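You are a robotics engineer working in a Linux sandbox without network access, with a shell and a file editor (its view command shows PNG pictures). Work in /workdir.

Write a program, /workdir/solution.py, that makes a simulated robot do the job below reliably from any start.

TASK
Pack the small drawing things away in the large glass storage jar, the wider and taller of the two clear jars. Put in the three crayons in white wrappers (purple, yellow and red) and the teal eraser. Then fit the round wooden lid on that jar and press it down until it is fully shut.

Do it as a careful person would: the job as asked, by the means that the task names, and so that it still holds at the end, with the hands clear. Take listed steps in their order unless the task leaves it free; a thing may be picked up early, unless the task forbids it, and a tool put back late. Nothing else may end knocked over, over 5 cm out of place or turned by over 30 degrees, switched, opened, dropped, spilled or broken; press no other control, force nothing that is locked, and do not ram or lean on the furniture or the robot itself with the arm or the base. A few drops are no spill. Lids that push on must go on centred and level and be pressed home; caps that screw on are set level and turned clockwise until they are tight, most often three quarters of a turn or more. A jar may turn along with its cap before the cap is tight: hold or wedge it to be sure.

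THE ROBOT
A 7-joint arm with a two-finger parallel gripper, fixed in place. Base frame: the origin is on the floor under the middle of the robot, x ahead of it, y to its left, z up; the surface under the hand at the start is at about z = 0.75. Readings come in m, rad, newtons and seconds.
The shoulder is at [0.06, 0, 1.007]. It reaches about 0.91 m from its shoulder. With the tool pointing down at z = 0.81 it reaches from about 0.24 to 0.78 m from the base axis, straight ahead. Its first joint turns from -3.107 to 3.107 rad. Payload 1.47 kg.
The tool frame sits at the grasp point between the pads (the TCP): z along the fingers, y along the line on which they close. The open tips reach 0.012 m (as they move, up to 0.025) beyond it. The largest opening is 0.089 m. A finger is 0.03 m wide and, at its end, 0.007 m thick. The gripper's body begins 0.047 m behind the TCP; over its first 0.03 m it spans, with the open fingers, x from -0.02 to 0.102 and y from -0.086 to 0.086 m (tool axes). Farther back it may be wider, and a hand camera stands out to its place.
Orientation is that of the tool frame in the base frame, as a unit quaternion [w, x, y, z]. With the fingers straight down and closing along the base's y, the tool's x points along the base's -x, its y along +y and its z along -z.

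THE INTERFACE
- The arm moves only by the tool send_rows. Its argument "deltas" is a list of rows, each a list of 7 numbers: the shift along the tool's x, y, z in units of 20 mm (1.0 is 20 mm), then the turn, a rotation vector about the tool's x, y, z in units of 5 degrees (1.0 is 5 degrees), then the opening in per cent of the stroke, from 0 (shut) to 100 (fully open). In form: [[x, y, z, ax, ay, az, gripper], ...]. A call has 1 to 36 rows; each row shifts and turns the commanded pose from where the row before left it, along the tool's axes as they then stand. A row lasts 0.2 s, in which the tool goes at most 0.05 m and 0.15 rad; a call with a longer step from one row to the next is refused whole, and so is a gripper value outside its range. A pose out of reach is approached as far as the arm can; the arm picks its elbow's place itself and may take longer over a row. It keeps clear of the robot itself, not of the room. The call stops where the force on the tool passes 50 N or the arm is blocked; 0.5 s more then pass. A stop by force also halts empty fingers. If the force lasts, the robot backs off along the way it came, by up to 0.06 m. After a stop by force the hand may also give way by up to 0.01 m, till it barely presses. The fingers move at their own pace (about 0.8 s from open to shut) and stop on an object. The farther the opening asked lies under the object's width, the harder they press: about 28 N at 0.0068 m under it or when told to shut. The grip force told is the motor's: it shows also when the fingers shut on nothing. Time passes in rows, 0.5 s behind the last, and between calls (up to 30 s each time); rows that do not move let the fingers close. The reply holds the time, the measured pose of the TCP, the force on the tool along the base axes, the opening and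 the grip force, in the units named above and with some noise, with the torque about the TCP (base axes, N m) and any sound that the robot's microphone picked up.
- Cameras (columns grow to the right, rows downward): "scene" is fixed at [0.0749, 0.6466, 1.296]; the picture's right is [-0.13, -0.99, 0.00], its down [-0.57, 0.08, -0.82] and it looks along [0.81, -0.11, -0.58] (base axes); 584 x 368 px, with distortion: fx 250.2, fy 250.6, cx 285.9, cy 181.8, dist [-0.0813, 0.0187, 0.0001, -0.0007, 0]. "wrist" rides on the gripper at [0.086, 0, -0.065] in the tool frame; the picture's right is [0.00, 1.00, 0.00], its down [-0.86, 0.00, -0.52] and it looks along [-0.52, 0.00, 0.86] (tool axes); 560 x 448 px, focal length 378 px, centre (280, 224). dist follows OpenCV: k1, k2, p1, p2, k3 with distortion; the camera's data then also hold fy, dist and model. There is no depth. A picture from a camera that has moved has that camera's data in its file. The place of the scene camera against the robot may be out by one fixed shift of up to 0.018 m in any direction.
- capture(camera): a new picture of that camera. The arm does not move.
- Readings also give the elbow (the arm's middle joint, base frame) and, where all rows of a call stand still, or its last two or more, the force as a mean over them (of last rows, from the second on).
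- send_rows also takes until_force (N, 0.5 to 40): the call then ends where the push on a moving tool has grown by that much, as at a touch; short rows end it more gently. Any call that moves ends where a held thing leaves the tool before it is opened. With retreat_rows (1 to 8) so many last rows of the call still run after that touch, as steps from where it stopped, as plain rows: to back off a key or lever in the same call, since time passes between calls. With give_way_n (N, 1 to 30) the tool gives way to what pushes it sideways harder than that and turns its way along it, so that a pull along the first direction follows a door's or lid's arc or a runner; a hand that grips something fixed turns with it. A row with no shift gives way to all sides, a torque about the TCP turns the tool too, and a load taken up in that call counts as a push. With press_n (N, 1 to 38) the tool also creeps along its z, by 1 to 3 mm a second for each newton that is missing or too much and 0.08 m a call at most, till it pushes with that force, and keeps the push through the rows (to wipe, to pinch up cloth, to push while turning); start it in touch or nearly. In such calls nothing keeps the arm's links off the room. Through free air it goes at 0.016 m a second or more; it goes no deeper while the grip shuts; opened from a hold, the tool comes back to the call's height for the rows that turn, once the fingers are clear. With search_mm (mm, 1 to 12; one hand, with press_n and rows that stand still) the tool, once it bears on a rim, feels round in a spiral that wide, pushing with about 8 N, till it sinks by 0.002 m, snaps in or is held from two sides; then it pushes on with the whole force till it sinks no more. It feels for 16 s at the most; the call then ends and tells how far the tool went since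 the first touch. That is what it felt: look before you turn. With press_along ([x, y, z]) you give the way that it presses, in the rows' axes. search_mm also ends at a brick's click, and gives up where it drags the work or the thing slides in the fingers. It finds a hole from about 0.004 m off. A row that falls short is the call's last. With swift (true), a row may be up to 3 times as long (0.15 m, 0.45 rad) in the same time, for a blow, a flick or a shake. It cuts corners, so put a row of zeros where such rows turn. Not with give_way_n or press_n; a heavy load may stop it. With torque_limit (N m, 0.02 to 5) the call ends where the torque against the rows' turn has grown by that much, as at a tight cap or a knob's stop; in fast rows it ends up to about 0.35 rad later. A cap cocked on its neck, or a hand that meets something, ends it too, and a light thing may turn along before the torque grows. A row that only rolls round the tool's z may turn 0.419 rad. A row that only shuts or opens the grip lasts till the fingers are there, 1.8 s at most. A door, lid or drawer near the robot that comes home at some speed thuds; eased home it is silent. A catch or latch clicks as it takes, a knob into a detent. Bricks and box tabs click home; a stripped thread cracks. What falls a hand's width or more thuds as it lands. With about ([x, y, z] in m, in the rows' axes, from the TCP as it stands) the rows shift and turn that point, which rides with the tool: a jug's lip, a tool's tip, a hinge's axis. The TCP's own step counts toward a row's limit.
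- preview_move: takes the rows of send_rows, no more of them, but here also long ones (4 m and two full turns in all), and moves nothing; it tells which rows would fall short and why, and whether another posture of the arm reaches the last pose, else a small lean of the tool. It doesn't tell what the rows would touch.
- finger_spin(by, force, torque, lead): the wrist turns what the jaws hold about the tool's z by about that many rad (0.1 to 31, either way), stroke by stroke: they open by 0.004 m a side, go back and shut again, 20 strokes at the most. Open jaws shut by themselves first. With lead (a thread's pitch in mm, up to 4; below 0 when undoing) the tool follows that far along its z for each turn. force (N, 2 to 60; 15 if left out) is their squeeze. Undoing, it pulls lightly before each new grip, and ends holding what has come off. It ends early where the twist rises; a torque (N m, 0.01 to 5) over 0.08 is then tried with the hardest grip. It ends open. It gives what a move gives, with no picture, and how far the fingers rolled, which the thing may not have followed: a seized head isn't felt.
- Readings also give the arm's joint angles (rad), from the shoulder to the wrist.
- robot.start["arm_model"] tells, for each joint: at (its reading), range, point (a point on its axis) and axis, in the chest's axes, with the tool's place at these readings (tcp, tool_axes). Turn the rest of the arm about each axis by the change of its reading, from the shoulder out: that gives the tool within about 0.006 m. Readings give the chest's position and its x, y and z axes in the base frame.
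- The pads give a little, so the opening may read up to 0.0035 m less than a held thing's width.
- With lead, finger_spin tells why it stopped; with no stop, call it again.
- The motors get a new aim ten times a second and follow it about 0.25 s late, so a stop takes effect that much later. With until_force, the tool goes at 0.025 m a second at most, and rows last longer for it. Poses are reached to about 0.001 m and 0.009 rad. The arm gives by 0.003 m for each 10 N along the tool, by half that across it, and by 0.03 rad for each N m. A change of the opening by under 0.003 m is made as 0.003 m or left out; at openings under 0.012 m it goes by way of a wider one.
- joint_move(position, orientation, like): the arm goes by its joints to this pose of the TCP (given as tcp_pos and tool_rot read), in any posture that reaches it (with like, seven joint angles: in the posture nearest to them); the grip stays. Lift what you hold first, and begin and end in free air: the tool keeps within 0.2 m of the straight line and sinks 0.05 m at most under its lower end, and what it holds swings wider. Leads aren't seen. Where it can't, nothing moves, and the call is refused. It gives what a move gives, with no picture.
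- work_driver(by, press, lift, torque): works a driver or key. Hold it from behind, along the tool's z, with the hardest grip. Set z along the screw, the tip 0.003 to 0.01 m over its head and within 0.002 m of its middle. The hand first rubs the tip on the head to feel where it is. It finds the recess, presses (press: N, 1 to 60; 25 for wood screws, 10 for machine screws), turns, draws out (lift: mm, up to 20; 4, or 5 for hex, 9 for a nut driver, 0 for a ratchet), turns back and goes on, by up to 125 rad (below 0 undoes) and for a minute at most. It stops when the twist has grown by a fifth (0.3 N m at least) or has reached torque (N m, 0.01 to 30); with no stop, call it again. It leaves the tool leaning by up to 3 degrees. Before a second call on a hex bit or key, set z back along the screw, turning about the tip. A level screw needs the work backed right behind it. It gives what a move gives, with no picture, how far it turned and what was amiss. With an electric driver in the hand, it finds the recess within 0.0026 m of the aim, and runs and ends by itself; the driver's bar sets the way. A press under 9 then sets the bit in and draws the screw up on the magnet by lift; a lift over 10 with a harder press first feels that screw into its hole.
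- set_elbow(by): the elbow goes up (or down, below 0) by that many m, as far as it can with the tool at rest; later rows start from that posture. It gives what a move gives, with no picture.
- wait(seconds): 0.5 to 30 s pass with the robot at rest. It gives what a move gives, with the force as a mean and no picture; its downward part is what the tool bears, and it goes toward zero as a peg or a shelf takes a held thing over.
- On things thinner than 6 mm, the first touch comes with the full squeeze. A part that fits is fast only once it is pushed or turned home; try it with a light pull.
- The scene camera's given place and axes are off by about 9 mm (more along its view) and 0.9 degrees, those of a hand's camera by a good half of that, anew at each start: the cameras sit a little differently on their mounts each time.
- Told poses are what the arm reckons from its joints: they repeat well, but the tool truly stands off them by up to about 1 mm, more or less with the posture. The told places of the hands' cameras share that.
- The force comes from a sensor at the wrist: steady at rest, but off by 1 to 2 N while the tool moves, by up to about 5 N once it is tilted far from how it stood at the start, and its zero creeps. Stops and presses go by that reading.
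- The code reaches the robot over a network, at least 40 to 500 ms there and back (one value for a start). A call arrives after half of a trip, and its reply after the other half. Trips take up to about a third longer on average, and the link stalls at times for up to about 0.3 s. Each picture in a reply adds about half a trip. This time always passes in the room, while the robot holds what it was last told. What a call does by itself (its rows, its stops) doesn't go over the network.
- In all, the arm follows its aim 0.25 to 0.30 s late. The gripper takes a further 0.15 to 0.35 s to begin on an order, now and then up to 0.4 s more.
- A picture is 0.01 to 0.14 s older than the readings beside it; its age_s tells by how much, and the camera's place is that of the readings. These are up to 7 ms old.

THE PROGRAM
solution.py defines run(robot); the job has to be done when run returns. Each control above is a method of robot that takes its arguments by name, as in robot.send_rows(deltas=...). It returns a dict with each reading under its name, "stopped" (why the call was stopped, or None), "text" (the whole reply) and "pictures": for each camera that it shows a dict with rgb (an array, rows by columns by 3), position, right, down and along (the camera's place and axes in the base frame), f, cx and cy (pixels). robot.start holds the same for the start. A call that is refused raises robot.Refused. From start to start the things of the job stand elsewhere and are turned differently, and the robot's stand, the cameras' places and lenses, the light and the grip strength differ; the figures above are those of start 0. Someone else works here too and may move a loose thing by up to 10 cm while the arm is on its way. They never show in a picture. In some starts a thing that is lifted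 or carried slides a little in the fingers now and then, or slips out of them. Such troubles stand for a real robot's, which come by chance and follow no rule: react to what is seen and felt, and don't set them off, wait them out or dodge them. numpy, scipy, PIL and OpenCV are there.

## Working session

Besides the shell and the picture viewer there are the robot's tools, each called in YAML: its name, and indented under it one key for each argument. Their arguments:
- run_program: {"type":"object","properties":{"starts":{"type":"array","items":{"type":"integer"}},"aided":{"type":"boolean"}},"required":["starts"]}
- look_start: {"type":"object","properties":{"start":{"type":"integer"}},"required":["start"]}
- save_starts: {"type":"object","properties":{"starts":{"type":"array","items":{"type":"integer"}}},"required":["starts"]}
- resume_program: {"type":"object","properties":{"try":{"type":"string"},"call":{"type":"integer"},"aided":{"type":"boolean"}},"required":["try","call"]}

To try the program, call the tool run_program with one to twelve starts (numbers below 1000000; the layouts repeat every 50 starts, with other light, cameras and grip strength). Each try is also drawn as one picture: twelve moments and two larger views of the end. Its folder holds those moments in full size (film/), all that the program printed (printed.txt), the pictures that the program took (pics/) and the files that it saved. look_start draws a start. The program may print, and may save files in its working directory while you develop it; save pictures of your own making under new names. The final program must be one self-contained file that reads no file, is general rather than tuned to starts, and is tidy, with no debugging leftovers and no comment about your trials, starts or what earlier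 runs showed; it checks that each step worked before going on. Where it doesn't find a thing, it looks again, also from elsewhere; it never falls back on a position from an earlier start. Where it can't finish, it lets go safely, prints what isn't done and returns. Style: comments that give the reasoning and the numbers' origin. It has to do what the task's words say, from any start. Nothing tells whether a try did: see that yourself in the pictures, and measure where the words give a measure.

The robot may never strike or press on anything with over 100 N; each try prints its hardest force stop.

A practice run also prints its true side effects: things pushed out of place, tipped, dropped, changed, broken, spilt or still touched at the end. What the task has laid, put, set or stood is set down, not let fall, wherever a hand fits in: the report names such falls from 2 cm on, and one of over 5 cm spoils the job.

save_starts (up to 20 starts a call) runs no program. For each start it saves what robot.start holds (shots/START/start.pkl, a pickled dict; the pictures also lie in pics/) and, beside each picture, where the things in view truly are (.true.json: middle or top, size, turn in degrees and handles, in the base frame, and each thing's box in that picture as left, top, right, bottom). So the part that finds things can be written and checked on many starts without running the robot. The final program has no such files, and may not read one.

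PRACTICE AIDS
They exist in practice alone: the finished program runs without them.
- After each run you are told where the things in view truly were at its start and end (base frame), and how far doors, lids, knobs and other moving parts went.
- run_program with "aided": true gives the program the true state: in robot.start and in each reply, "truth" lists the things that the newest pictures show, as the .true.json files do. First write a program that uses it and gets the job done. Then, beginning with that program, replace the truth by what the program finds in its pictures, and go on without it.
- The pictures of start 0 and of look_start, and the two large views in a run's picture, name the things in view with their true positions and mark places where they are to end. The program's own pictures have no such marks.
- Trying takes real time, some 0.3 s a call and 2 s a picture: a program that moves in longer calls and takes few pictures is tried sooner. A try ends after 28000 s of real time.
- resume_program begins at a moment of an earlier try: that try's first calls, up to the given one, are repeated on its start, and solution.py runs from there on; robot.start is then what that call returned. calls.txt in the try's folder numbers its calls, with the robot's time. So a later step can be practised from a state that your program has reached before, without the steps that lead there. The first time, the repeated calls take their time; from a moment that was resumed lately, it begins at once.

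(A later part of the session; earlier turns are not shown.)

```bash
cd /workdir; cat dev/lid.py dev/desk.py
```

```text
# ---------------------------------------------------------------- finding the lid and the table's edge

def wood_in(view):
    """For each pixel, 0 to 1: whether it shows light wood. The grain varies by a quarter; the floor is
    brown too, but darker than the lid's most shaded side (tone -0.9)."""
    return np.clip(view.likeness("wood") / 0.75, 0, 1) * np.clip((view.tone[..., 0] + 1.2) / 0.2, 0, 1)


def fit_lid(view, top):
    """Refines a guess, good to 12 mm, at the middle of a level lid's top. Gives it and the share of
    the lid's outline that ends there within 1.2 mm, or (None, 0) if under a quarter of it shows."""
    wood, out = wood_in(view), level(np.radians(np.arange(0, 360, 5.0)))
    for span in (0.012, 0.006, 0.004):
        # Where the flank shows, the outline is the flange's lower edge.
        points = top + LID_RADIUS * out
        points -= FLANGE * UP * (np.sum((view.place - points) * out, -1, keepdims=True) > 0)
        offset, depth = view.drops(wood, points, out, span)
        spokes, offset = out[depth > 0.4, :2], offset[depth > 0.4]
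        if len(spokes) < len(out) / 4:
            return None, 0.0
        fit = least_squares(lambda mm, a, b: a @ mm - 1000 * b, np.zeros(2), loss="cauchy", args=(spokes, offset))
        top = top + np.r_[fit.x, 0] / 1000
    return top, np.sum(np.abs(fit.fun) < 1.2) / len(out)


def find_lid(view, z):
    """Seeks a level lid whose top is at z: a disc of wood with none just outside. Gives what fit_lid gives."""
    wood = wood_in(view)
    seeds = view.on_plane(np.argwhere(cv2.erode(wood, np.ones((15, 15)))[::4, ::4] > 0.7)[:, ::-1] * 4.0, z)
    if not len(seeds):
        return None, 0.0
    spokes = level(np.radians(np.arange(0, 360, 15.0)))
    inner, outer = (view.at(wood, seeds[:, None] + (LID_RADIUS + step) * spokes) for step in (-0.007, 0.012))
    return fit_lid(view, seeds[(inner * (1 - outer)).mean(1).argmax()])


def flange_side(view, pose, middle):
    """For a lid that is held by its faces with its `middle` there in the tool frame: +1 if its flange is
    toward the tool's +y, else -1. The gasket on the other side is grey."""
    place, tool = pose
    nearest = middle + PLUG_RADIUS * unit((CAMERA_PLACE - middle) * [1, 0, 1])
    band = np.linspace(PLUG / 2, PLUG, 6)[:, None] * [0, 1, 0]
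    plus, minus = (view.at(wood_in(view), place + (nearest + sign * band) @ tool.T).mean() for sign in (1, -1))
    note("flange", plus, minus)
    return 1 if plus > minus else -1


def lid_in_jaws(view, pose, side):
    """The middle of a lid that is held by its faces, in the tool frame. The camera has it edge on, and the
    two rays that graze the flange fix the circle. None if an end is hidden or has wood behind it."""
    place, tool = pose
    eye = (view.place - place) @ tool * [1, 0, 1]
    angles = np.radians(np.linspace(0, 62, 621))        # the picture's height, from the tool's z
    rays = np.c_[-np.sin(angles), 0 * angles, np.cos(angles)]
    wood, ends = wood_in(view), []
    for y in (0.001, 0.003, 0.005, 0.007):              # on the flange, clear of its chamfer
        points = place + (eye + 0.14 * rays + [0, side * y, 0]) @ tool.T    # 0.14 m: about as far as the ends
        bare = np.flatnonzero(view.at(wood, points) < 0.6)
        split = np.searchsorted(bare, len(angles) // 2)
        if not (0 < split < len(bare) and view.sees(points[bare[split - 1:split + 1]]).all()):
            return None
        ends.append(angles[bare[split - 1:split + 1]])
    aim, half = np.mean(ends), np.ptp(np.mean(ends, 0)) / 2
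    if np.ptp(ends, axis=0).max() > np.radians(0.5) or not 0.28 < half < 0.42:      # 0.18 to 0.12 m away
        return None
    return eye + LID_RADIUS / np.sin(half) * np.array([-np.sin(aim), 0, np.cos(aim)])


class Edge(collections.namedtuple("Edge", "point inward")):
    """The table's near edge: a point on it and the level direction from there onto the table."""

    def inset(self, place):
        return (place - self.point) @ self.inward


def find_edge(view, place, bearing):
    """The straight line, on the robot's side of `place`, at which the bright table gives way to the dark
    floor; None if less than 0.1 m of it shows. `bearing` is that of `place` from the robot."""
    light = np.clip((view.tone[..., 0] + 1.0) / 0.7, 0, 1)      # the floor is at -1.4, shadows on the table at -0.3
    dark = (1 - light) * view.free
    marks = np.linspace(-0.2, 0.2, 41)[:, None]
    best, edge = 0, None
    for inward in level(bearing + np.radians(np.arange(-70, 71, 2.0))):
        feet = at_table(place) - np.arange(-0.02, 0.4, 0.004)[:, None] * inward
        lines = feet[:, None] + marks * np.cross(UP, inward)
        score = np.sum(view.at(light, lines + 0.005 * inward) * view.at(dark, lines - 0.005 * inward)
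                       * view.at(dark, lines - 0.03 * inward), 1)
        if score.max() > best:
            best, edge = score.max(), Edge(feet[score.argmax()], inward)
    if best < 10:
        return None
    for span in (0.012, 0.006):
        along = np.cross(UP, edge.inward)
        offset, depth = view.drops(light, edge.point + marks * along, np.tile(-edge.inward, (len(marks), 1)), span)
        if np.sum(depth > 0.5) < 10:
            return None
        terms = np.c_[np.ones(len(marks)), marks][depth > 0.5]
        shift, skew = least_squares(lambda mm, a, b: a @ mm - 1000 * b, np.zeros(2), loss="cauchy",
                                    args=(terms, offset[depth > 0.5])).x / 1000
        edge = Edge(edge.point - shift * edge.inward, unit(edge.inward + skew * along))
    return edge
# ---------------------------------------------------------------- keeping track of the things

# Stations for overviews, 0.49 m over the table: the camera's bearing (degrees) and distance from the base,
# the bearing of its aim, and a twist (rad) that lays the picture's length along the table. The first set
# covers what the arm can reach; the second has the same from other sides, past the jar and the fingers.
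SURVEY = [(73, 0.62, 63, 0.3), (42, 0.56, 42, 0.0), (9, 0.62, 21, -0.3)]
SECOND_SURVEY = [(25, 0.50, 5, 0.0), (30, 0.70, 35, 0.0), (60, 0.70, 55, 0.0), (68, 0.50, 85, 0.0)]

# The share of the jar's outline that has to fit before a step goes on. A place with no jar scores up to
# about 0.7; less fits from close by, where the hand and its load hide and shade the glass.
JAR_MATCH = {"over": 0.72, "inside": 0.5, "beside": 0.5}


class Desk:
    """Where the things are, and the looking that keeps this up to date: someone else may move them."""

    def __init__(self, arm):
        self.arm = arm
        self.jar = None             # the middle of its foot
        self.lid = None             # the middle of its top, while it lies on the table
        self.edge = None
        self.lying = {}             # the newest Sighting of each item that is on the table
        self.jar_in_doubt = True
        self.failed_match = {}
        self.needed_match = dict(JAR_MATCH)
        self.calibration_views = []

    def look_from(self, place, target, heading):
        """The view from this place, or None if the arm cannot put the camera there."""
        pose = camera_pose(place, target, heading)
        joints = self.arm.solve(pose)
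        if joints is None or joints[3] < 0.75:
            return None
        self.arm.rise()
        if not self.arm.loaded:
            self.arm.grip(STROKE)       # open fingers hide least
        self.arm.swing(Way([pose], joints))
        return self.arm.look()

    def look_at(self, target, offset, heading):
        """The view of `target` from `offset` away, or from as little nearer to the base as it takes."""
        for pull in (0.0, 0.05, 0.1, 0.15, 0.2, 0.3):
            view = self.look_from(target + offset - pull * level(self.arm.bearing(target)), target, heading)
            if view:
                return view
        raise Trouble("the camera cannot be brought there")

    def overviews(self, stations):
        views = [self.look_from(distance * level(np.radians(bearing)) + (TABLE + 0.49) * UP,
                                0.64 * level(np.radians(aim)) + TABLE * UP, np.radians(aim) + np.pi + twist)
                 for bearing, distance, aim, twist in stations]
        return [view for view in views if view]

    def calibrate(self, views):
        """Six views from well apart fix the camera's mount; more add nothing."""
        if len(self.calibration_views) < 6:
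            self.calibration_views += views
            calibrate(self.arm.camera, self.calibration_views)

    def survey(self):
        views, start = self.overviews(SURVEY), self.arm.robot.start
        self.calibrate([View(start["pictures"]["wrist"], start["opening"], self.arm.camera), *views])
        self.locate_jar(views)
        self.enter(views, ITEMS)

    def enter(self, views, items):
        """Notes where these views have the items and the lid on the table."""
        for item in items:
            found = [seen for seen in (find_item(view, item) for view in views) if seen.sure > SURE
                     and not through_jar(seen.view, self.jar, at_height(seen.lie, TABLE))]
            note("enter", item.colour, [(round(f.sure, 2), f.lie) for f in found])
            for seen in found:
                if item not in self.lying or seen.sure > self.lying[item].sure:
                    self.lying[item] = seen
        top, sure = max((find_lid(view, TABLE + LID_HEIGHT) for view in views), key=lambda fit: fit[1])
        note("enter lid", top, sure)
        if sure > 0.4:
            self.lid = top

    def posts(self):
        return [jar_post(self.jar)] + ([] if self.lid is None else [(*self.lid[:2], LID_RADIUS, LID_HEIGHT)])

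    def neighbours(self, item):
        """The other items, as rows of small posts."""
        return [(*point[:2], seen.item.width / 2, seen.item.height)
                for other, seen in self.lying.items() if other != item for point in spine(seen.item, seen.lie, 16)]

    # ---- the jar

    def locate_jar(self, views=()):
        """Finds the jar in overviews, and then exactly in two close views from opposite sides."""
        for stations in (SURVEY, SECOND_SURVEY + SURVEY):
            views = views or self.overviews(stations)
            table = disc(TABLE * UP, REACH - JAR_RADIUS, 0.004)
            rough = search_jar(views, table[np.any([view.sees(table) for view in views], 0)])[0]
            headings = self.arm.bearing(rough) + np.pi + np.array([-1.7, 1.7])
            close = [self.look_at(rough + 0.07 * UP, 0.32 * UP - 0.16 * level(heading), heading) for heading in headings]
            self.calibrate(close)
            jar, match, shown = search_jar(close, disc(rough, 0.12, 0.004))
            note("jar", rough, jar, match, shown)
            if match > 0.5 and shown > 2:
                # If it never moved, a check that failed only had a poor view, and need do no better next time.
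                unmoved = self.jar is not None and apart(jar, self.jar) < 0.003
                self.needed_match = {**self.needed_match, **self.failed_match} if unmoved else dict(JAR_MATCH)
                self.jar, self.jar_in_doubt, self.failed_match = jar, False, {}
                return
            views = ()
        raise Trouble("the large jar is not to be seen")

    def settle_doubt(self):
        if self.jar_in_doubt:
            self.locate_jar()

    def jar_shows(self, view, stage):
        """Whether a view from this stage of a step bears out the jar's place. If not, that is in doubt."""
        match, shown = jar_match(view, self.jar)
        note("jar match", stage, match, shown)
        if match < self.needed_match[stage]:
            self.jar_in_doubt, self.failed_match = True, {stage: match - 0.08}
        return not self.jar_in_doubt

    def watch_jar(self, view):
        """For views that may have the jar by the way: Trouble if it shows somewhere else than it should."""
        jar, match, shown = search_jar([view], disc(self.jar, 0.11, 0.004))
        note("jar watch", jar - self.jar, match, shown)
        if match > 0.75 and shown > 1.8 and apart(jar, self.jar) > 0.008:
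            self.jar_in_doubt = True
            raise Trouble("the jar has been moved")

    # ---- the small things

    def seek_item(self, item):
        """Whether the item is on the table. Short of a clear sighting, the second survey is made too."""
        for stations in (SURVEY, SECOND_SURVEY):
            if item not in self.lying or (stations is SECOND_SURVEY and self.lying[item].sure < 0.7):
                self.enter(self.overviews(stations), [item])
        return item in self.lying

    def sight_item(self, item):
        """Looks at the item from where the hand is, and gives its newest Sighting."""
        view, before = self.arm.look(), self.lying[item]
        self.watch_jar(view)
        seen = find_item(view, item)
        note("sight", item.colour, seen.lie, seen.sure, seen.item.width)
        # A weaker fit will do at the very place where the item is expected.
        if seen.sure > 0.4 and (apart(seen.lie, before.lie) < 0.015 or seen.sure > SURE) \
                and apart(seen.lie, self.jar) > JAR_RADIUS:
            # The grip is the same from either end, so the yaw is kept within a quarter turn of the last.
            yaw = before.lie[2] + wrap(2 * (seen.lie[2] - before.lie[2])) / 2
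            self.lying[item] = seen._replace(lie=np.r_[seen.lie[:2], yaw])
        elif view.sees(spine(before.item, before.lie)).mean() > 0.7:
            del self.lying[item]
            raise Trouble("it is no longer where it lay")
        return self.lying[item]

    # ---- the lid

    def sight_lid(self):
        """Measures the lid on the table, and the edge near it, from above. Gives the view."""
        for ahead in (0.05, 0.05, 0.12):
            for stations in (SURVEY, SECOND_SURVEY):
                if self.lid is None:
                    self.enter(self.overviews(stations), [])
            if self.lid is None:
                self.jar_in_doubt = True        # it may have been moved with the lid on
                break
            # From over the table, the edge's outline is its true limit and not the start of its rounding.
            before, bearing = self.lid, self.arm.bearing(self.lid)
            view = self.look_at(before - ahead * level(bearing), 0.38 * UP + (ahead + 0.02) * level(bearing),
                                bearing + np.pi)
            self.watch_jar(view)
            top, sure = find_lid(view, TABLE + LID_HEIGHT)
            self.lid = top if sure > 0.4 else None
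            self.edge = find_edge(view, before, bearing) or self.edge
            note("sight lid", top, sure, self.edge and (self.edge.inset(before if top is None else top), np.degrees(angle_of(self.edge.inward))))
            if self.lid is not None and self.edge and apart(top, before) < 0.04:
                return view
        raise Trouble("it is not to be seen on the table")

    def lid_on_jar(self):
        """The middle of the lid's top if it lies on the jar, where its gasket holds it 2 mm high; else None."""
        bearing = self.arm.bearing(self.jar)
        view = self.look_at(at_height(self.jar, RIM), 0.27 * UP, bearing + np.pi)
        top, sure = find_lid(view, RIM + FLANGE + 0.002)
        note("lid on jar", None if top is None else top - self.jar, sure)
        return top if sure > 0.3 and apart(top, self.jar) < JAR_RADIUS else None

    def check_lid(self, top):
        """With the hand close over the lid: Trouble unless its face is there."""
        view, face = self.arm.look(), disc(top, 0.8 * LID_RADIUS, 0.005)
        face = face[view.sees(face)]
        note("lid face", len(face), view.at(wood_in(view), face).mean() if len(face) else None)
        if len(face) and view.at(wood_in(view), face).mean() < 0.85:
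            raise Trouble("it is no longer where it lay")
```

```bash
cd /workdir; cat dev/kin.py dev/plan.py
```

```text
# ---------------------------------------------------------------- poses and postures

def tool_down(heading, pitch=0.0, roll=0.0):
    """Tool axes with the fingers down and the camera looking toward `heading`. A pitch over 0 swings
    the fingers that way and lowers the camera; a roll swings them along the line of the jaws."""
    return turn(heading * UP) @ turn([roll, 0, 0]) @ np.diag([-1.0, 1.0, -1.0]) @ turn([0, -pitch, 0])


def tool_level(heading, side, dip=0.0):
    """Tool axes with the fingers toward `heading`, `dip` under the level, one over the other.
    With side +1 the tool's y is up and the camera on the left; with -1 the hand is the other way round."""
    z = np.cos(dip) * level(heading) - np.sin(dip) * UP
    x = side * level(heading + np.pi / 2)
    return np.c_[x, np.cross(z, x), z]


def camera_pose(place, target, heading):
    """The pose that puts the camera at `place`, aimed at `target`, the picture's down toward `heading`."""
    along = unit(target - place)
    down = unit(level(heading) - along * (level(heading) @ along))
    tool = Rotation.from_matrix(np.c_[np.cross(down, along), down, along] @ CAMERA_AXES.T).as_matrix()
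    return place - tool @ CAMERA_PLACE, tool


def rotation_between(tool, goal):
    """The rotation vector, in the tool's axes, that turns it to `goal`."""
    return Rotation.from_matrix(tool.T @ goal).as_rotvec()


def in_steps(poses, step, angle=0.1):
    """The straight moves from each pose to the next, cut into steps of at most `step` and `angle`."""
    yield poses[0]
    for (place, tool), (end, goal) in zip(poses, poses[1:]):
        spin = rotation_between(tool, goal)
        n = 1 + int(max(np.linalg.norm(end - place) / step, np.linalg.norm(spin) / angle))
        for share in np.arange(1, n + 1) / n:
            yield place + share * (end - place), tool @ turn(share * spin)


class Kinematics:
    """The arm's model, to tell beforehand which moves it can make and where its links go."""

    def __init__(self, start):
        model, chest, frame = start["arm_model"], np.array(start["chest position"]), np.array(start["chest axes"])
        self.rest, self.limits = np.array(model["at"]), np.array(model["range"])
        self.points = chest + np.array(model["point"]) @ frame
        self.axes = np.array([unit(axis) for axis in model["axis"]]) @ frame
        self.rest_place = chest + np.array(model["tcp"]) @ frame
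        self.rest_tool = (np.array(model["tool_axes"]) @ frame).T

    def bearing(self, place):
        """The direction in which a place lies from the shoulder."""
        return angle_of(place - self.points[0])

    def forward(self, joints):
        """The tool's place and axes, and a point and the axis of each joint."""
        steps = turn(self.axes * (joints - self.rest)[:, None])
        rotation, shift, points, axes = np.eye(3), np.zeros(3), [], []
        for point, axis, step in zip(self.points, self.axes, steps):
            points.append(rotation @ point + shift)
            axes.append(rotation @ axis)
            shift, rotation = shift + rotation @ (point - step @ point), rotation @ step
        return rotation @ self.rest_place + shift, rotation @ self.rest_tool, np.array(points), np.array(axes)

    def usual_posture(self, place, tool):
        """A rough posture with the elbow up. For a level hand the forearm is rolled a quarter turn,
        so that the wrist, some 0.3 m behind the TCP, bends sideways."""
        if tool[2, 2] < -0.5:
            bearing, heading = self.bearing(place), angle_of(tool[:, 1]) - np.pi / 2
            return np.array([bearing, 0.3, 0, 1.7, 0, 1.3, wrap(bearing - heading + np.pi)])
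        bearing = self.bearing(place - 0.3 * tool[:, 2])
        bend = np.sign(wrap(angle_of(tool[:, 2]) - bearing))
        return np.array([bearing, 0.2, 0.2 * bend, 2.3, 1.6 * bend, 1.45, 1.8 * bend * np.sign(bend * tool[2, 1])])

    def solve(self, pose, joints=None):
        """Joint angles for a pose, near `joints` or the usual posture. None unless each joint stays 0.08
        within its range and the elbow is neither nearly straight nor nearly folded."""
        place, tool = pose
        joints = self.usual_posture(place, tool) if joints is None else joints
        low, high = self.limits[:, 0] + 0.08, self.limits[:, 1] - 0.08
        low[3], high[3] = 0.62, 2.8
        for _ in range(40):
            joints = np.clip(joints, low, high)
            at, axes, points, spins = self.forward(joints)
            error = np.r_[place - at, 0.3 * axes @ rotation_between(axes, tool)]    # 1 rad weighs as 0.3 m
            if np.linalg.norm(error) < 3e-4:
                return joints
            jacobian = np.vstack([np.cross(spins, at - points).T, 0.3 * spins.T])
            change = jacobian.T @ np.linalg.solve(jacobian @ jacobian.T + 1e-4 * np.eye(6), error)
            joints = joints + change * min(1, 0.3 / np.abs(change).max())
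        return None

    def follow(self, poses, joints=None):
        """The postures in which the arm passes through closely spaced poses, or None if it cannot."""
        postures = []
        for pose in poses:
            joints = self.solve(pose, joints)
            if joints is None or (postures and np.abs(joints - postures[-1]).max() > 0.7):
                return None
            postures.append(joints)
        return np.array(postures)

    def forearm(self, joints):
        """Points on the middle line of the wrist and the forearm."""
        place, _, points, _ = self.forward(joints)
        bend = points[6] + 0.66 * (points[6] - place)       # where the last link meets the one before
        return np.r_[np.linspace(points[6], bend, 4), np.linspace(bend, points[5], 3),
                     np.linspace(points[5], points[3], 10)]
# ---------------------------------------------------------------- planning
# Obstacles are "posts": upright cylinders (x, y, radius, height over the table). Each plan weighs many
# ways of doing a step. Costs are scaled so that 1 is a mild drawback, such as passing the jar at 15 mm.

Way = collections.namedtuple("Way", "poses joints")     # joints: the posture at the first pose
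TRAVEL = TABLE + 0.32       # swings may sink by 0.05 m, and the tallest things on the desk are 0.25 m high
ARM_RADIUS = 0.065
OWN_BASE = [(0.06, 0, 0.16, -0.005), (0.06, 0, 0.075, 0.32)]    # the stand's top and the arm's first links


def block(x, y, z, spacing):
    """Points on the faces of a box with these (low, high) bounds."""
    axes = [np.linspace(a, b, 2 + int(abs(b - a) / spacing)) for a, b in (x, y, z)]
    grid = np.stack(np.meshgrid(*axes, indexing="ij"), -1)
    skin = np.ones(grid.shape[:3], bool)
    skin[1:-1, 1:-1, 1:-1] = False
    return grid[skin]


@functools.lru_cache(None)
def hand_points(opening):
    """Points on the hand in the tool frame. The fingers thicken from 7 mm at their tips toward their links."""
    tip, half, wide = tip_reach(opening), opening / 2, (-FINGER, FINGER)
    side = np.concatenate([block(wide, (half, half + 0.007), (tip - 0.014, tip), 0.008),
                           block(wide, (half, half + 0.013), (tip - 0.042, tip - 0.014), 0.012),
                           block(wide, (half, half + 0.022), (tip - 0.053, tip - 0.053), 0.012),
                           block(wide, (half, half + 0.032), (tip - 0.063, tip - 0.063), 0.012),
                           block((-0.018, 0.018), (0.03, 0.053 + 0.4 * opening), (-0.10, -0.042), 0.015)])
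    body = [block((-0.024, 0.024), (-0.052, 0.052), (-0.08, -0.047), 0.02),
            block((-0.037, 0.037), (-0.052, 0.052), (-0.19, -0.08), 0.02),
            block((-0.06, -0.037), (-0.035, 0.035), (-0.125, -0.08), 0.02)]
    camera = [block((0.078, 0.113), (-0.022, 0.022), (-0.103, -0.05), 0.02),
              block((0.037, 0.09), (-0.022, 0.022), (-0.125, -0.09), 0.02)]
    return np.concatenate([side, side * [1, -1, 1], *body, *camera])


def placed(points, pose):
    """Points of the tool frame in the base frame."""
    return pose[0] + points @ pose[1].T


def clearance(points, posts):
    """The least distance between the points and the posts; under 0 if they meet."""
    posts = np.reshape(posts, (-1, 4))
    beside = apart(points[:, None], posts) - posts[:, 2]
    above = points[:, 2:] - TABLE - posts[:, 3]
    gaps = np.hypot(np.maximum(beside, 0), np.maximum(above, 0)) + np.minimum(np.maximum(beside, above), 0)
    return gaps.min(initial=np.inf)


def jar_post(jar):
    return (*jar[:2], JAR_RADIUS, JAR_HEIGHT)


def table_post(edge):
    """The table, as a post so wide that its side is straight."""
    return (*(edge.point + 1000 * edge.inward)[:2], 1000, 0)


def outreach(points, work, arm):
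    """How far low parts of the hand stand out behind the work, toward the crowded back of the desk."""
    low = points[points[:, 2] < TABLE + 0.21]
    return np.max((low - work) @ level(arm.bearing(work)) - 0.06, initial=0)


def route(arm, poses, load, posts, joints=None):
    """The Way through these poses and its cost. None if the arm cannot follow it or if it or the `load`
    (points of the tool frame) pass a post nearer than 4 mm, which is what the measures may be out by."""
    room = min(clearance(placed(load, pose), posts) for pose in in_steps(poses, 0.02, 0.15))
    postures = arm.follow(in_steps(poses, 0.04, 0.2), joints) if room > 0.004 else None
    if postures is None:
        return None
    room = min(room, *(clearance(arm.forearm(posture), posts) - ARM_RADIUS for posture in postures))
    if room < 0.004:
        return None
    # The arm is least exact, and swings its elbow most, near the ends of these joints' useful ranges.
    elbow, wrist = postures[:, 3], np.abs(postures[:, 5])
    strains = [4 * (elbow.max() - 2.55), 4 * (0.85 - elbow.min()), 3 * (0.35 - wrist.min()),
               np.abs(postures[:, 2]).max() - 0.4, np.abs(postures[:, 6]).max() - 2.6, 80 * (0.025 - room)]
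    return Way(poses, postures[0]), np.maximum(strains, 0).sum()


def reach_down(arm, poses, load, posts):
    """As route, from travel height on. Far out, the arm only gets that high nearer to its base."""
    place, tool = poses[0]
    for pull in (0.0, 0.04, 0.08, 0.13):
        high = at_height(place, max(TRAVEL, place[2])) - pull * level(arm.bearing(place)), tool
        joints = arm.solve(high)
        found = joints is not None and joints[3] > 0.8 and route(arm, [high, *poses], load, posts, joints)
        if found:
            return found[0], found[1] + 2 * pull
    return None


def cheapest(options, attempt, most=150):
    """Options are (cost, choice). attempt(choice) gives None or (plan, further cost), and is slow,
    so it is only called while it can matter. Gives the best plan and its choice."""
    best, least = None, np.inf
    for cost, choice in sorted(options, key=lambda option: option[0])[:most]:
        if cost >= least:
            break
        found = attempt(choice)
        if found and cost + found[1] < least:
            best, least = (found[0], choice), cost + found[1]
    if best is None:
        raise Trouble("the hand finds no way there")
    note("plan", attempt.__qualname__.split(".")[0], least)
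    return best


# ---- the small things

# flip: from which end; skew: of the jaws from square; offset: of the grip from the middle, in lengths
Style = collections.namedtuple("Style", "flip skew pitch roll offset")
Grasp = collections.namedtuple("Grasp", "poses opening held")   # poses: near and down; held: points of the item


def grasp_at(seen, style):
    """The grasp in which the fingers' lowest corners close on the item 1 mm over the table."""
    item, lie = seen.item, seen.lie
    heading = lie[2] + style.flip + style.skew
    tool = tool_down(heading, style.pitch, style.roll)
    opening = item.width / np.cos(style.skew) + 2 * FINGER * abs(np.tan(style.skew)) + 0.016    # 8 mm a side
    grip = at_height(lie, TABLE) + style.offset * item.length * level(lie[2] + style.flip)
    corner = tool @ [-FINGER, 0, tip_reach(item.width)]
    place = at_height(grip - corner, TABLE + 0.001 - (hand_points(item.width) @ tool[2]).min())
    # The jaws turn the item square to them as they close.
    body = block((style.offset + np.array([-0.5, 0.5])) * item.length, (-item.width / 2, item.width / 2),
                 (0, item.height), 0.03)
    held = (grip + body @ turn((heading + np.pi) * UP).T - place) @ tool
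    return Grasp([(place + 0.07 * UP, tool), (place, tool)], round(opening, 3), held)


def plan_grasp(arm, seen, posts, neighbours, tried):
    """The Way to an item, and the Style. A grip near one end, with the hand leaning some 0.7 rad
    away from the other, makes the item hang steeply once the hand leans the other way over the jar."""
    options = []
    for style in itertools.starmap(Style, itertools.product(
            (0, np.pi), (0, -0.3, 0.3, -0.6, 0.6), (-0.72, -0.6, -0.45, -0.3), (0, -0.15, 0.15), (0.25, 0.1))):
        grasp = grasp_at(seen, style)
        hand = placed(hand_points(grasp.opening), grasp.poses[-1])
        room = clearance(hand, posts)
        if room > 0.004:
            options.append((2.5 * abs(style.skew) + 8 * abs(style.roll) + 5 * abs(style.pitch + 0.68)
                            + 4 * (0.25 - style.offset) + 120 * max(0, 0.025 - room)
                            + 400 * max(0, 0.005 - clearance(hand[hand[:, 2] < TABLE + 0.03], neighbours))
                            + 400 * max(0, 0.003 - clearance(placed(grasp.held, grasp.poses[-1]), posts))
                            + 15 * outreach(hand, grasp.poses[-1][0], arm)
                            + 5 * seen.view.clutter(hand[hand[:, 2] < TABLE + 0.012])
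                            + sum(0.7 + 0.7 * (old == style) for old in tried if old.flip == style.flip), style))

    def attempt(style):
        grasp = grasp_at(seen, style)
        return reach_down(arm, grasp.poses, hand_points(grasp.opening), posts)

    return cheapest(options, attempt)


def plan_drop(arm, held, opening, jar):
    """The Way that lowers a held item into the jar as far as the hand fits, opened to `opening`."""
    bearing, hand = arm.bearing(jar), hand_points(opening)
    inside = np.r_[held, hand[hand[:, 2] > -0.015]]
    options = []
    for swing, pitch, lean in itertools.product(np.radians(np.arange(-120, 121, 30)), (0.45, 0.3, 0.15, 0),
                                                (0, 0.12, 0.25, 0.4)):     # leaning outward reaches farther
        heading = bearing + np.pi + swing
        tool = turn(-lean * level(bearing + np.pi / 2)) @ tool_down(heading, pitch)
        # What goes in is centred in the mouth; what is over the glass, or 8 mm from it, stays 7 mm above the rim.
        extent = inside @ tool.T @ turn(heading * UP)
        centred = -turn(heading * UP) @ at_height(extent.min(0) + extent.max(0), 0) / 2, tool
        gap = JAR_RADIUS - JAR_WALL - np.linalg.norm(placed(inside, centred)[:, :2], axis=1).max()
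        points = placed(hand, centred)
        z = RIM + 0.007 - points[np.linalg.norm(points[:, :2], axis=1) > JAR_RADIUS - JAR_WALL - 0.008, 2].min()
        place, lowest = at_height(jar + centred[0], z), z + (held @ tool[2]).min()
        if gap > 0.003:
            options.append((200 * max(0, 0.016 - gap) + 20 * (lowest - TABLE) + 0.3 * abs(swing) + lean,
                            [(place + (RIM + 0.025 - lowest) * UP, tool), (place, tool)]))

    def attempt(poses):
        found = reach_down(arm, poses[:1], np.r_[hand, held], [jar_post(jar)])
        return found and arm.solve(poses[1], found[0].joints) is not None and (
            Way(found[0].poses + poses[1:], found[0].joints), found[1])

    return cheapest(options, attempt)[0]


# ---- the lid

PINCH_OPENING = 0.05        # 12 mm clear of either face
EDGE_INSET = 0.020          # the lid's middle ends this far inside the edge: steady, and 25 mm of plug stand over
HINGE_DIP = np.radians(18)  # lifts the lid's near side by 30 mm, so that the lower finger stays over the rim
Pinch = collections.namedtuple("Pinch", "way lift middle")      # middle: of the lid, in the tool frame
# Two parted fingers cradle the lid, so that it cannot stray from a push. Flipped, the camera goes ahead,
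# over the lid. Narrower and rolled away from the jar, the hand is no wider than the lid on that side.
Push = collections.namedtuple("Push", "start end flip opening roll")
CRADLES = [(flip, opening, roll) for opening, roll in ((0.05, 0), (0.03, 0.35), (0.03, -0.35)) for flip in (0, np.pi)]


def lid_points(middle):
    """Points round the edges of a lid that is held by its faces, in the tool frame."""
    ring = LID_RADIUS * level(np.radians(np.arange(0, 360, 15.0)))[:, [0, 2, 1]]
    return np.concatenate([middle + ring + [0, y, 0] for y in (-LID_HEIGHT / 2, LID_HEIGHT / 2)])


def push_poses(push, tips):
    """The poses of a push with the finger tips at the height `tips`: above, 8 mm behind the lid, and at the end."""
    ahead = unit(at_height(push.end - push.start, 0))
    tool = tool_down(angle_of(ahead) + push.flip, roll=push.roll)
    behind = FINGER + np.sqrt(LID_RADIUS ** 2 - (push.opening / 2) ** 2)
    first, last = (at_height(lid, tips) - (behind + gap) * ahead - tip_reach(push.opening) * tool[:, 2]
                   for lid, gap in ((push.start, 0.008), (push.end, 0)))
    return [(first + 0.05 * UP, tool), (first, tool), (last, tool)]


def pinch_options(arm, lid, edge, jar):
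    """Yields each (Pinch, cost) that takes the overhanging lid by its faces and lifts it."""
    posts, table = [jar_post(jar), *OWN_BASE], [table_post(edge)]
    side = np.sign(wrap(angle_of(edge.inward) - arm.bearing(lid)))
    # Turning the fingers away from the robot moves the wrist out from its base, and the camera off the table.
    for yaw in np.radians([10, 20, 0, 30]):
        heading = angle_of(edge.inward) + side * yaw
        ahead, tool = level(heading), tool_level(heading, side)
        # The lower finger's nearer corner stays 4 mm off the table, and has 9 mm or more of the plug.
        short = max(0.030, (edge.inset(lid) + 0.004 + FINGER * np.sin(yaw)) / np.cos(yaw))
        if short > PLUG_RADIUS - 0.009:
            continue
        middle = np.array([0, 0, short + tip_reach(LID_HEIGHT)])
        grip = at_height(lid, TABLE + LID_HEIGHT / 2) - tool @ middle
        back = grip - 0.045 * ahead
        poses = [(at_height(back, TRAVEL + 0.06), tool), (back, tool), (grip, tool)]
        come = route(arm, poses[:2], hand_points(PINCH_OPENING), posts + table)
        joints = None if come is None else arm.follow(in_steps(poses, 0.04), come[0].joints)
        if joints is None or clearance(placed(hand_points(LID_HEIGHT), poses[-1]), table) < 0.002:
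            continue
        # The lid goes in over the table as soon as the lower finger is clear of the top.
        for inward in (0.045, 0.02, 0.0):
            lift = [(grip + up * UP + on * ahead, tool) for up, on in ((0, 0), (0.024, 0), (0.026, inward), (0.25, inward))]
            leave = route(arm, lift, np.r_[hand_points(LID_HEIGHT), lid_points(middle)], posts, joints[-1])
            if leave:
                cost = come[1] + leave[1] + 150 * (short - 0.030) + 10 * (0.045 - inward) + abs(yaw - 0.17)
                yield Pinch(Way(poses, come[0].joints), lift, middle), cost
                break


def plan_pinch(arm, lid, edge, jar):
    """The best (Pinch, cost) for the lid where it lies, or None."""
    return min(pinch_options(arm, lid, edge, jar), key=lambda option: option[1], default=None)


def push_between(arm, start, end, jar, tried):
    """The best way to slide the lid over the table from `start` to `end`, as ((Way, Push), cost), or None."""
    if apart(np.linspace(start, end, 20), jar).min() < min(JAR_RADIUS + LID_RADIUS + 0.01, apart(start, jar) - 0.001):
        return None
    best = None
    for push in (Push(start, end, *cradle) for cradle in CRADLES):
        poses, hand = push_poses(push, TABLE + PLUG), hand_points(push.opening)     # low on the flange, over the mat
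        cost = 4 * abs(push.roll) + 15 * outreach(placed(hand, poses[1]), start, arm) + 2 * sum(
            apart(start, old.start) < 0.02 and unit(end - start) @ unit(old.end - old.start) > 0.9 for old in tried)
        if (best is None or cost < best[1]) and clearance(placed(hand, poses[1]), [jar_post(jar)]) > 0.004:
            found = reach_down(arm, poses, hand, [jar_post(jar)])
            if found and (best is None or cost + found[1] < best[1]):
                best = (found[0], push), cost + found[1]
    return best


def plan_push(arm, lid, edge, jar, view, tried):
    """The Way and the Push that take the lid to a spot of the edge where it can be pinched.
    Where no one push does so well, they are the first of two."""
    along = np.cross(UP, edge.inward)
    nearest = lid + (EDGE_INSET - edge.inset(lid)) * edge.inward
    spots = [nearest + shift * along for shift in np.linspace(-0.36, 0.36, 25)]
    stops = [lid] + [lid + far * level(angle) for far in (0.05, 0.11, 0.2)
                     for angle in angle_of(along) + np.radians(np.arange(0, 360, 20))]

    @functools.lru_cache(None)
    def first_push(stop):
        return push_between(arm, lid, stops[stop], jar, tried) if stop else (None, 0)

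    @functools.lru_cache(None)
    def pinch_cost(spot):
        found = plan_pinch(arm, spots[spot], edge, jar)
        return 1.5 * found[1] if found else np.inf

    def attempt(choice):
        stop, spot = choice
        first = first_push(stop)
        last = first and pinch_cost(spot) < np.inf and push_between(arm, stops[stop], spots[spot], jar, tried)
        if not last:
            return None
        track = np.r_[np.linspace(lid, stops[stop], 8), np.linspace(stops[stop], spots[spot], 8)]
        ground = np.concatenate([disc(at, LID_RADIUS, 0.02) for at in track])
        ground = ground[(apart(ground, lid) > LID_RADIUS + 0.015) & (edge.inset(ground) > 0.01)]
        return first[0] or last[0], first[1] + last[1] + pinch_cost(spot) + 10 * view.clutter(ground)

    # The last push runs at most 60 degrees off square to the edge, and a stop on the way is well on the table.
    options = [(2.5 * (stop > 0) + 6 * (apart(lid, via) + apart(via, end)), (stop, spot))
               for stop, via in enumerate(stops) for spot, end in enumerate(spots)
               if (stop == 0 or edge.inset(via) > LID_RADIUS) and edge.inset(via) - EDGE_INSET > 0.5 * apart(via, end)]
    return cheapest(options, attempt, len(options))[0]


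def hinge_poses(jar, middle, heading, side):
    """Poses that set the far edge of the held lid's flange on the jar's rim: near, and touching.
    When the lid swings down about that edge, its plug goes into the mouth."""
    tool = tool_level(heading, side, HINGE_DIP)
    hinge = middle + [0, side * (PLUG - LID_HEIGHT / 2), LID_RADIUS]
    place = at_height(jar, RIM) + (LID_RADIUS - 0.0005) * level(heading) - tool @ hinge
    return [(place + 0.04 * UP, tool), (place, tool)]


def plan_hinge(arm, pose, joints, middle, side, jar):
    """The Way from `pose` that carries the lid to the jar, flange up, and the heading there."""
    load = np.r_[hand_points(LID_HEIGHT), lid_points(middle)]
    place, tool = pose
    # A lid that lay flange down is rolled over on the way, 0.06 m higher so that the camera swings clear.
    rolls = [[]] if side * tool[2, 1] > 0 else [
        [(place + 0.06 * UP, tool @ turn(way * roll * UP)) for roll in (0, np.pi / 2, np.pi)] for way in (-1, 1)]

    def attempt(choice):
        heading, roll = choice
        near, touch = hinge_poses(jar, middle, heading, side)
        found = route(arm, [pose, *roll, (near[0] + 0.025 * UP, near[1])], load, [jar_post(jar), *OWN_BASE], joints)
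        away = touch[0] - 0.05 * level(heading)
        rest = found and route(arm, [*found[0].poses, touch, (away, touch[1]), (away + 0.15 * UP, touch[1])],
                               load, OWN_BASE, joints)
        return rest and (Way(found[0].poses + [near, touch], joints),
                         max(found[1], rest[1]) + 15 * outreach(placed(load, touch), jar, arm))

    # Across the line from the base by about 55 degrees, the arm is at ease for near and far jars alike.
    options = [(abs(abs(swing) - np.radians(55)), (arm.bearing(jar) + swing, roll))
               for swing in np.radians(np.arange(-100, 101, 10.0)) for roll in rolls]
    way, (heading, _) = cheapest(options, attempt)
    return way, heading


def plan_nudge(arm, lid, jar, askew):
    """The Way and the Push that centre a lid that rests on the rim, from the side toward which it is off,
    turned by `askew`. The fingers end at the jar's own radius, so a lid that has dropped in is left alone."""
    def attempt(push):
        return reach_down(arm, push_poses(push, RIM + 0.005), hand_points(push.opening), [jar_post(jar)])

    starts = {swing: jar + (apart(lid, jar) + 0.002) * level(angle_of(lid - jar) + askew + swing)
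              for swing in (0, -0.3, 0.3, -0.6, 0.6)}
    return cheapest([(3 * abs(swing), Push(start, jar, *cradle))
                     for swing, start in starts.items() for cradle in CRADLES[:2]], attempt)


def plan_press(arm, lid):
    """The Way that sets the shut fingers on the middle of the lid's top, at its height when it is home.
    For a far jar the hand has to lean, and then bears with the fingers' corner."""
    def attempt(lean):
        tool = tool_down(arm.bearing(lid) + np.pi, -lean)
        place = at_height(lid, RIM + FLANGE) - tool @ [-FINGER if lean else 0, 0, tip_reach(0)]
        return reach_down(arm, [(place + 0.035 * UP, tool), (place, tool)], hand_points(0), [])

    return cheapest([(4 * lean, lean) for lean in (0, 0.08, 0.16, 0.3)], attempt)[0]
```

```bash
cd /workdir; cat dev/arm.py dev/devwrap.py dev/build.sh; cat runs/021_start0/notes.txt; ls runs/021_start0
```

```text
# ---------------------------------------------------------------- moving

class Arm(Kinematics):
    def __init__(self, robot):
        super().__init__(robot.start)
        self.robot, self.now = robot, robot.start       # now: the newest readings
        self.jaws = STROKE                              # the opening asked for
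        self.snapped = False                            # whether a snap has been heard
        self.camera = Camera()

    @property
    def place(self):
        return np.array(self.now["tcp_pos"], float)

    @property
    def tool(self):
        return Rotation.from_quat(np.roll(self.now["tool_rot"], -1)).as_matrix()

    @property
    def pose(self):
        return self.place, self.tool

    @property
    def joints(self):
        return np.array(self.now["joint angles"], float)

    @property
    def opening(self):
        return self.now["opening"]

    @property
    def loaded(self):
        """Whether something keeps the jaws from shutting. The grip force would show on nothing, too."""
        return self.jaws == 0 and self.opening > 0.003

    def holds(self, *widths):
        """Whether the jaws hold something of one of these widths. The pads give by up to 3.5 mm."""
        return self.loaded and any(-0.0036 < self.opening - width < 0.0025 for width in widths)

    def send(self, rows, **options):
        """Sends rows of (shift, turn) in m and rad; gives the reason if the call was stopped."""
        units = [0.02] * 3 + [np.radians(5)] * 3
        for first in range(0, len(rows), 36):
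            deltas = [(row / units).tolist() + [100 * self.jaws / STROKE] for row in np.array(rows[first:first + 36])]
            try:
                self.now = self.robot.send_rows(deltas=deltas, **options)
            except self.robot.Refused as refusal:
                raise Trouble(f"a move was refused ({refusal})") from refusal
            self.snapped |= "snap" in self.now["text"]
            if self.now["stopped"]:
                break
        return self.now["stopped"]

    def pause(self, rows, **options):
        return self.send(np.zeros((rows, 6)), **options)

    def glide(self, poses, step=0.03, **options):
        """Moves straight through these poses, `step` a row; gives the reason if it was stopped."""
        stops = list(in_steps([self.pose, *poses], step))
        return self.send([np.r_[tool.T @ (end - place), rotation_between(tool, goal)]
                          for (place, tool), (end, goal) in zip(stops, stops[1:])], **options)

    def shift(self, *shifts, step=0.03, **options):
        """As glide, through places that are given from where the tool is."""
        return self.glide([(self.place + shift, self.tool) for shift in shifts], step, **options)

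    def go(self, poses, step=0.03, within=0.002):
        """Glides through free air and makes sure of the last pose, as rows add up small errors on a long way."""
        place, tool = poses[-1]
        for _ in range(3):
            stopped = self.glide(poses, step)
            off, askew = np.linalg.norm(self.place - place), np.linalg.norm(rotation_between(self.tool, tool))
            if stopped or off > 0.03 or (off < within and askew < 0.012):
                break
            poses = poses[-1:]
        if off > within + 0.002 or askew > 0.03:
            raise Trouble(f"the arm did not get there ({stopped})")

    def rise(self):
        """Lifts the hand clear: back from under the lid if it is level, then up till all of it is at travel height."""
        z = TRAVEL - 0.025 - (hand_points(STROKE) @ self.tool[2]).min()
        if self.place[2] < z - 0.03 and self.tool[2, 2] > -0.5:
            self.shift(-0.04 * level(angle_of(self.tool[:, 2])), step=0.01)
        for _ in range(3):
            if self.place[2] > z - 0.03:
                return
            # Upright for as much of 0.1 m as it can, which takes the fingers out of the jar. Far out
            # the rest has to slant toward the base, close in away from it.
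            outward, up = level(self.bearing(self.place)), z - self.place[2]
            first = self.first_in_reach([min(up, lift) * UP for lift in (0.1, 0.07, 0.04)])
            self.shift(first, self.first_in_reach([up * UP - pull * outward for pull in (0, 0.04, 0.08, 0.13, -0.05)]))
        if self.place[2] < z - 0.05:
            raise Trouble("the hand does not come clear")

    def first_in_reach(self, shifts):
        return next((shift for shift in shifts if self.solve((self.place + shift, self.tool), self.joints) is not None),
                    shifts[0])

    def swing(self, way):
        """Goes by the joints, above everything, to the first pose of a Way."""
        self.rise()
        place, tool = way.poses[0]
        orientation = np.roll(Rotation.from_matrix(tool).as_quat(), 1)
        try:
            self.now = self.robot.joint_move(position=place.tolist(), orientation=orientation.tolist(),
                                             like=way.joints.tolist())
        except self.robot.Refused as refusal:
            raise Trouble(f"a swing was refused ({refusal})") from refusal
        if np.linalg.norm(self.place - place) > 0.01:
            raise Trouble(f"a swing fell short ({self.now['stopped']})")

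    def grip(self, opening):
        """Sets the jaws and waits for them: they begin up to 0.75 s late."""
        if opening != self.jaws:
            self.jaws = opening
            self.pause(3)

    def look(self):
        self.pause(1)       # a picture is up to 0.14 s older than its camera's told place
        return View(self.robot.capture(camera="wrist")["pictures"]["wrist"], self.opening, self.camera)


# ---------------------------------------------------------------- development logger
import pickle, traceback
_LOG, _NOTES = [], []
np.set_printoptions(suppress=True, precision=4, linewidth=200)


def note(*a):
    _NOTES.append("[%d] " % len(_LOG) + " ".join("%.3f" % x if isinstance(x, float) and abs(x) > 0.1 else "%.4f" % x if isinstance(x, float) else str(x) for x in a))


class _Spy:
    def __init__(self, robot):
        self._r, self.start, self.Refused = robot, robot.start, robot.Refused
        _LOG.append(("start", {}, robot.start))

    def __getattr__(self, name):
        def call(**kw):
            r = getattr(self._r, name)(**kw)
            _LOG.append((name, kw, r))
            if r.get("stopped"):
                note("   stopped:", r["stopped"][:90])
            if "heard" in r["text"]:
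                note("   ", r["text"][r["text"].index("heard"):][:60])
            return r
        return call


_run, _print = run, print


def print(*a):
    note("PRINT", *a)
    _print(*a)


def run(robot):
    try:
        _run(_Spy(robot))
    except Exception:
        note(traceback.format_exc())
        raise
    finally:
        pickle.dump(_LOG, open("log.pkl", "wb"))
        open("notes.txt", "w").write("\n".join(_NOTES) + "\n")
#!/bin/sh
cd /workdir/dev
python3 - "$@" <<'PY'
import sys
parts=[open(f+'.py').read().strip('\n') for f in ('geo','view','jar','items','lid','kin','plan','arm','desk','job')]
s='\n\n\n'.join(parts)+'\n'
for f in sys.argv[1:]: s+='\n\n'+open(f+'.py').read()
s+=open('devwrap.py').read()
open('../solution.py','w').write(s); compile(s,'s','exec')
PY
[10] cal 6 0.0001 [-0.0008  0.0046  0.0008 -0.0027 -0.0007  0.0036]
[16] cal 13 0.0002 [-0.0011  0.0046  0.0008 -0.0026 -0.0004  0.0029]
[16] jar [0.696  0.2572 0.75  ] [0.6957 0.2581 0.75  ] 0.691 6.400
[16] enter purple [(0.99, array([0.365 , 0.5202, 6.0287])), (0.96, array([0.3637, 0.5209, 6.0189]))]
[16] enter yellow [(0.98, array([0.2832, 0.5878, 0.2394])), (0.96, array([0.283 , 0.5884, 0.2418]))]
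[16] enter red [(0.88, array([0.364 , 0.3129, 1.0847])), (0.98, array([0.3642, 0.3145, 1.0772])), (0.8, array([0.3633, 0.3151, 1.0749]))]
[16] enter teal [(0.89, array([0.4747, 0.3964, 0.5135])), (0.92, array([0.4748, 0.3956, 0.5112]))]
[16] enter lid [0.6089 0.1544 0.775 ] 1.000
[16] plan plan_grasp 0.200
[16] grasp purple [ 3.1416  0.     -0.72    0.      0.25  ] [ 1.3801  0.3684 -0.0392  1.4189 -0.7148  1.4244  1.7324]
[19] jar watch [-0.0298  0.0262  0.    ] 0.384 0.792
[19] sight purple [0.3639 0.5206 6.0264] 0.950 0.0080
[23] jar watch [-0.026 -0.106  0.   ] 0.0000 0.0000
[23] sight purple [0.3634 0.5208 6.0189] 0.913 0.0080
[26] down [ 0.0004 -0.0002 -0.0004] [1.2, 0.8, -0.9]
[27] grip 0.0079 28.400 [1.4, 0.5, -0.9]
[28] plan plan_drop 2.543
[32] jar match over 0.913 2.435
[33] lower [ 0.0001  0.0008 -0.0008]
[35] jar match inside 0.763 2.934
[38] gained 76.1084
[39] plan plan_grasp 0.200
[39] grasp yellow [ 3.1416  0.     -0.72    0.      0.25  ] [ 1.4983  0.2406 -0.0455  1.6293 -0.7481  1.1117  1.5053]
[43] jar watch [-0.0187  0.0573  0.    ] 0.339 0.507
[43] sight yellow [0.2828 0.5877 0.2493] 0.925 0.0080
[47] jar watch [-0.026 -0.106  0.   ] 0.0000 0.0000
[47] sight yellow [0.2823 0.5869 0.2619] 0.911 0.0080
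[49] down [0.0002 0.0005 0.0001] [1.3, -0.6, -0.8]
[50] grip 0.0079 28.100 [1.7, -1.0, -0.9]
[51] plan plan_drop 2.543
[55] jar match over 0.898 2.461
[56] lower [-0.0007  0.0011 -0.0014]
[58] jar match inside 0.741 2.947
[61] gained 77.77051
[62] plan plan_grasp 2.047
[62] grasp red [ 3.1416  0.3    -0.72    0.      0.25  ] [ 0.7626 -0.6219 -0.1505  2.5328  0.5784  0.7581 -1.093 ]
[66] jar watch [ 0.0015 -0.0005  0.    ] 0.811 0.455
[66] sight red [0.3645 0.3149 1.0772] 0.993 0.0080
[70] jar watch [-0.026 -0.106  0.   ] 0.0000 0.0000
[70] sight red [0.3645 0.3148 1.0795] 0.942 0.0080
[73] down [ 0.0001 -0.0005 -0.0003] [0.9, -1.7, 0.5]
[74] grip 0.0079 28.100 [1.0, -1.7, 1.0]
[75] plan plan_drop 2.543
[79] jar match over 0.856 2.382
[80] lower [-0.0006 -0.0003  0.    ]
[82] jar match inside 0.696 2.968
[85] gained 144.63379
[86] plan plan_grasp 0.950
[86] grasp teal [ 3.1416 -0.3    -0.72    0.      0.25  ] [ 0.8423 -0.1183  0.0423  2.1119 -0.7082  0.6768  1.1318]
[90] jar watch [ 0.0005 -0.001   0.    ] 0.790 3.200
[90] sight teal [0.4748 0.3965 0.5083] 0.933 0.0220
[94] jar watch [-0.0302  0.0229  0.    ] 0.411 0.647
[94] sight teal [0.4736 0.3969 0.5262] 0.987 0.0220
[96] down [0.0001 0.0001 0.0001] [1.3, -0.9, -0.8]
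[97] grip 0.0224 28.400 [1.5, -0.8, -0.6]
[98] plan plan_drop 3.011
[102] jar match over 0.931 3.200
[103] lower [ 0.0005  0.0004 -0.0004]
[105] jar match inside 0.866 3.199
[108] gained 603.47363
[113] jar watch [-0.0004 -0.0006  0.    ] 0.913 2.814
[113] sight lid [0.6089 0.1551 0.775 ] 1.000 (np.float64(0.10125306835193722), np.float64(45.39994111106032))
[113] plan plan_push 3.568
[113] push [0.6089 0.1551 0.775 ] [ 0.0284 -0.1421  0.    ] (3.141592653589793, 0.03, -0.35) [ 0.4291  0.0517 -0.003   1.799  -0.0955  0.9514  1.8418]
[120] lid face 128 1.0
[129] jar watch [ 0.0004 -0.0005  0.    ] 0.910 1.539
[129] sight lid [0.6349 0.0115 0.775 ] 0.986 (np.float64(0.017745035573595226), np.float64(45.19142847644342))
[129] pinch [0.    0.    0.054] 55.191 [-0.7897  0.0731  0.1673  2.0812  1.5522  1.5768  2.559 ]
[134] at lid [ 0.0006  0.0013 -0.0001] [2.1, -1.6, -0.1] [-0.658  0.948  0.15   1.894  1.567  1.445  1.869]
[135] grip 0.0255 28.000 [2.3, -2.1, 1.2]
[138] flange 1.0 0.47724733
[138] in jaws None 1
[138] plan plan_hinge 0.278
[141] in jaws None 1
[141] jar match beside 0.644 1.210
[143]    stopped: stopped in row 10: the force on the tool changed by as much as was asked; the commanded po
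[143] hinge 50.000 [ 0.0003 -0.0001 -0.001 ] [1.5, -2.2, 1.1] [-0.26   0.539  0.372  1.785  1.422  0.965  2.489]
[152] lid on jar [0.0011 0.0024 0.181 ] 0.958
[152] plan plan_press 0.720
[157] lid face 83 1.0
[160]    stopped: stopped in row 11: the force on the tool changed by as much as was asked; the commanded po
[160] feel [ 0.0007  0.0005 -0.0004] [0.1, -0.5, 0.7]
[161] press 12 [ 0.0009  0.0006 -0.0003] [-2.9, -2.1, 12.2] False
[162] press 20 [ 0.0011  0.0007 -0.0003] [-4.4, -2.5, 19.8] False
[163] press 28 [ 0.0018  0.0011 -0.0001] [-5.9, -3.1, 28.1] False
[164] press 38 [0.0031 0.0016 0.0001] [-7.2, -3.5, 37.3] False
[165]    stopped: stopped in row 3: the arm was blocked; the commanded pose is now the measured one
[167]     heard: snap
stops so far: 1
[169]    stopped: stopped in row 10: the force on the tool changed by as much as was asked; the commanded po
[169] feel [-0.0003  0.     -0.0005] [-0.1, -0.5, 0.3]
[171] PRINT done: all four things are in the jar, and it is shut
calls.txt
film
film.png
log.pkl
notes.txt
pics
printed.txt
solution.py
```

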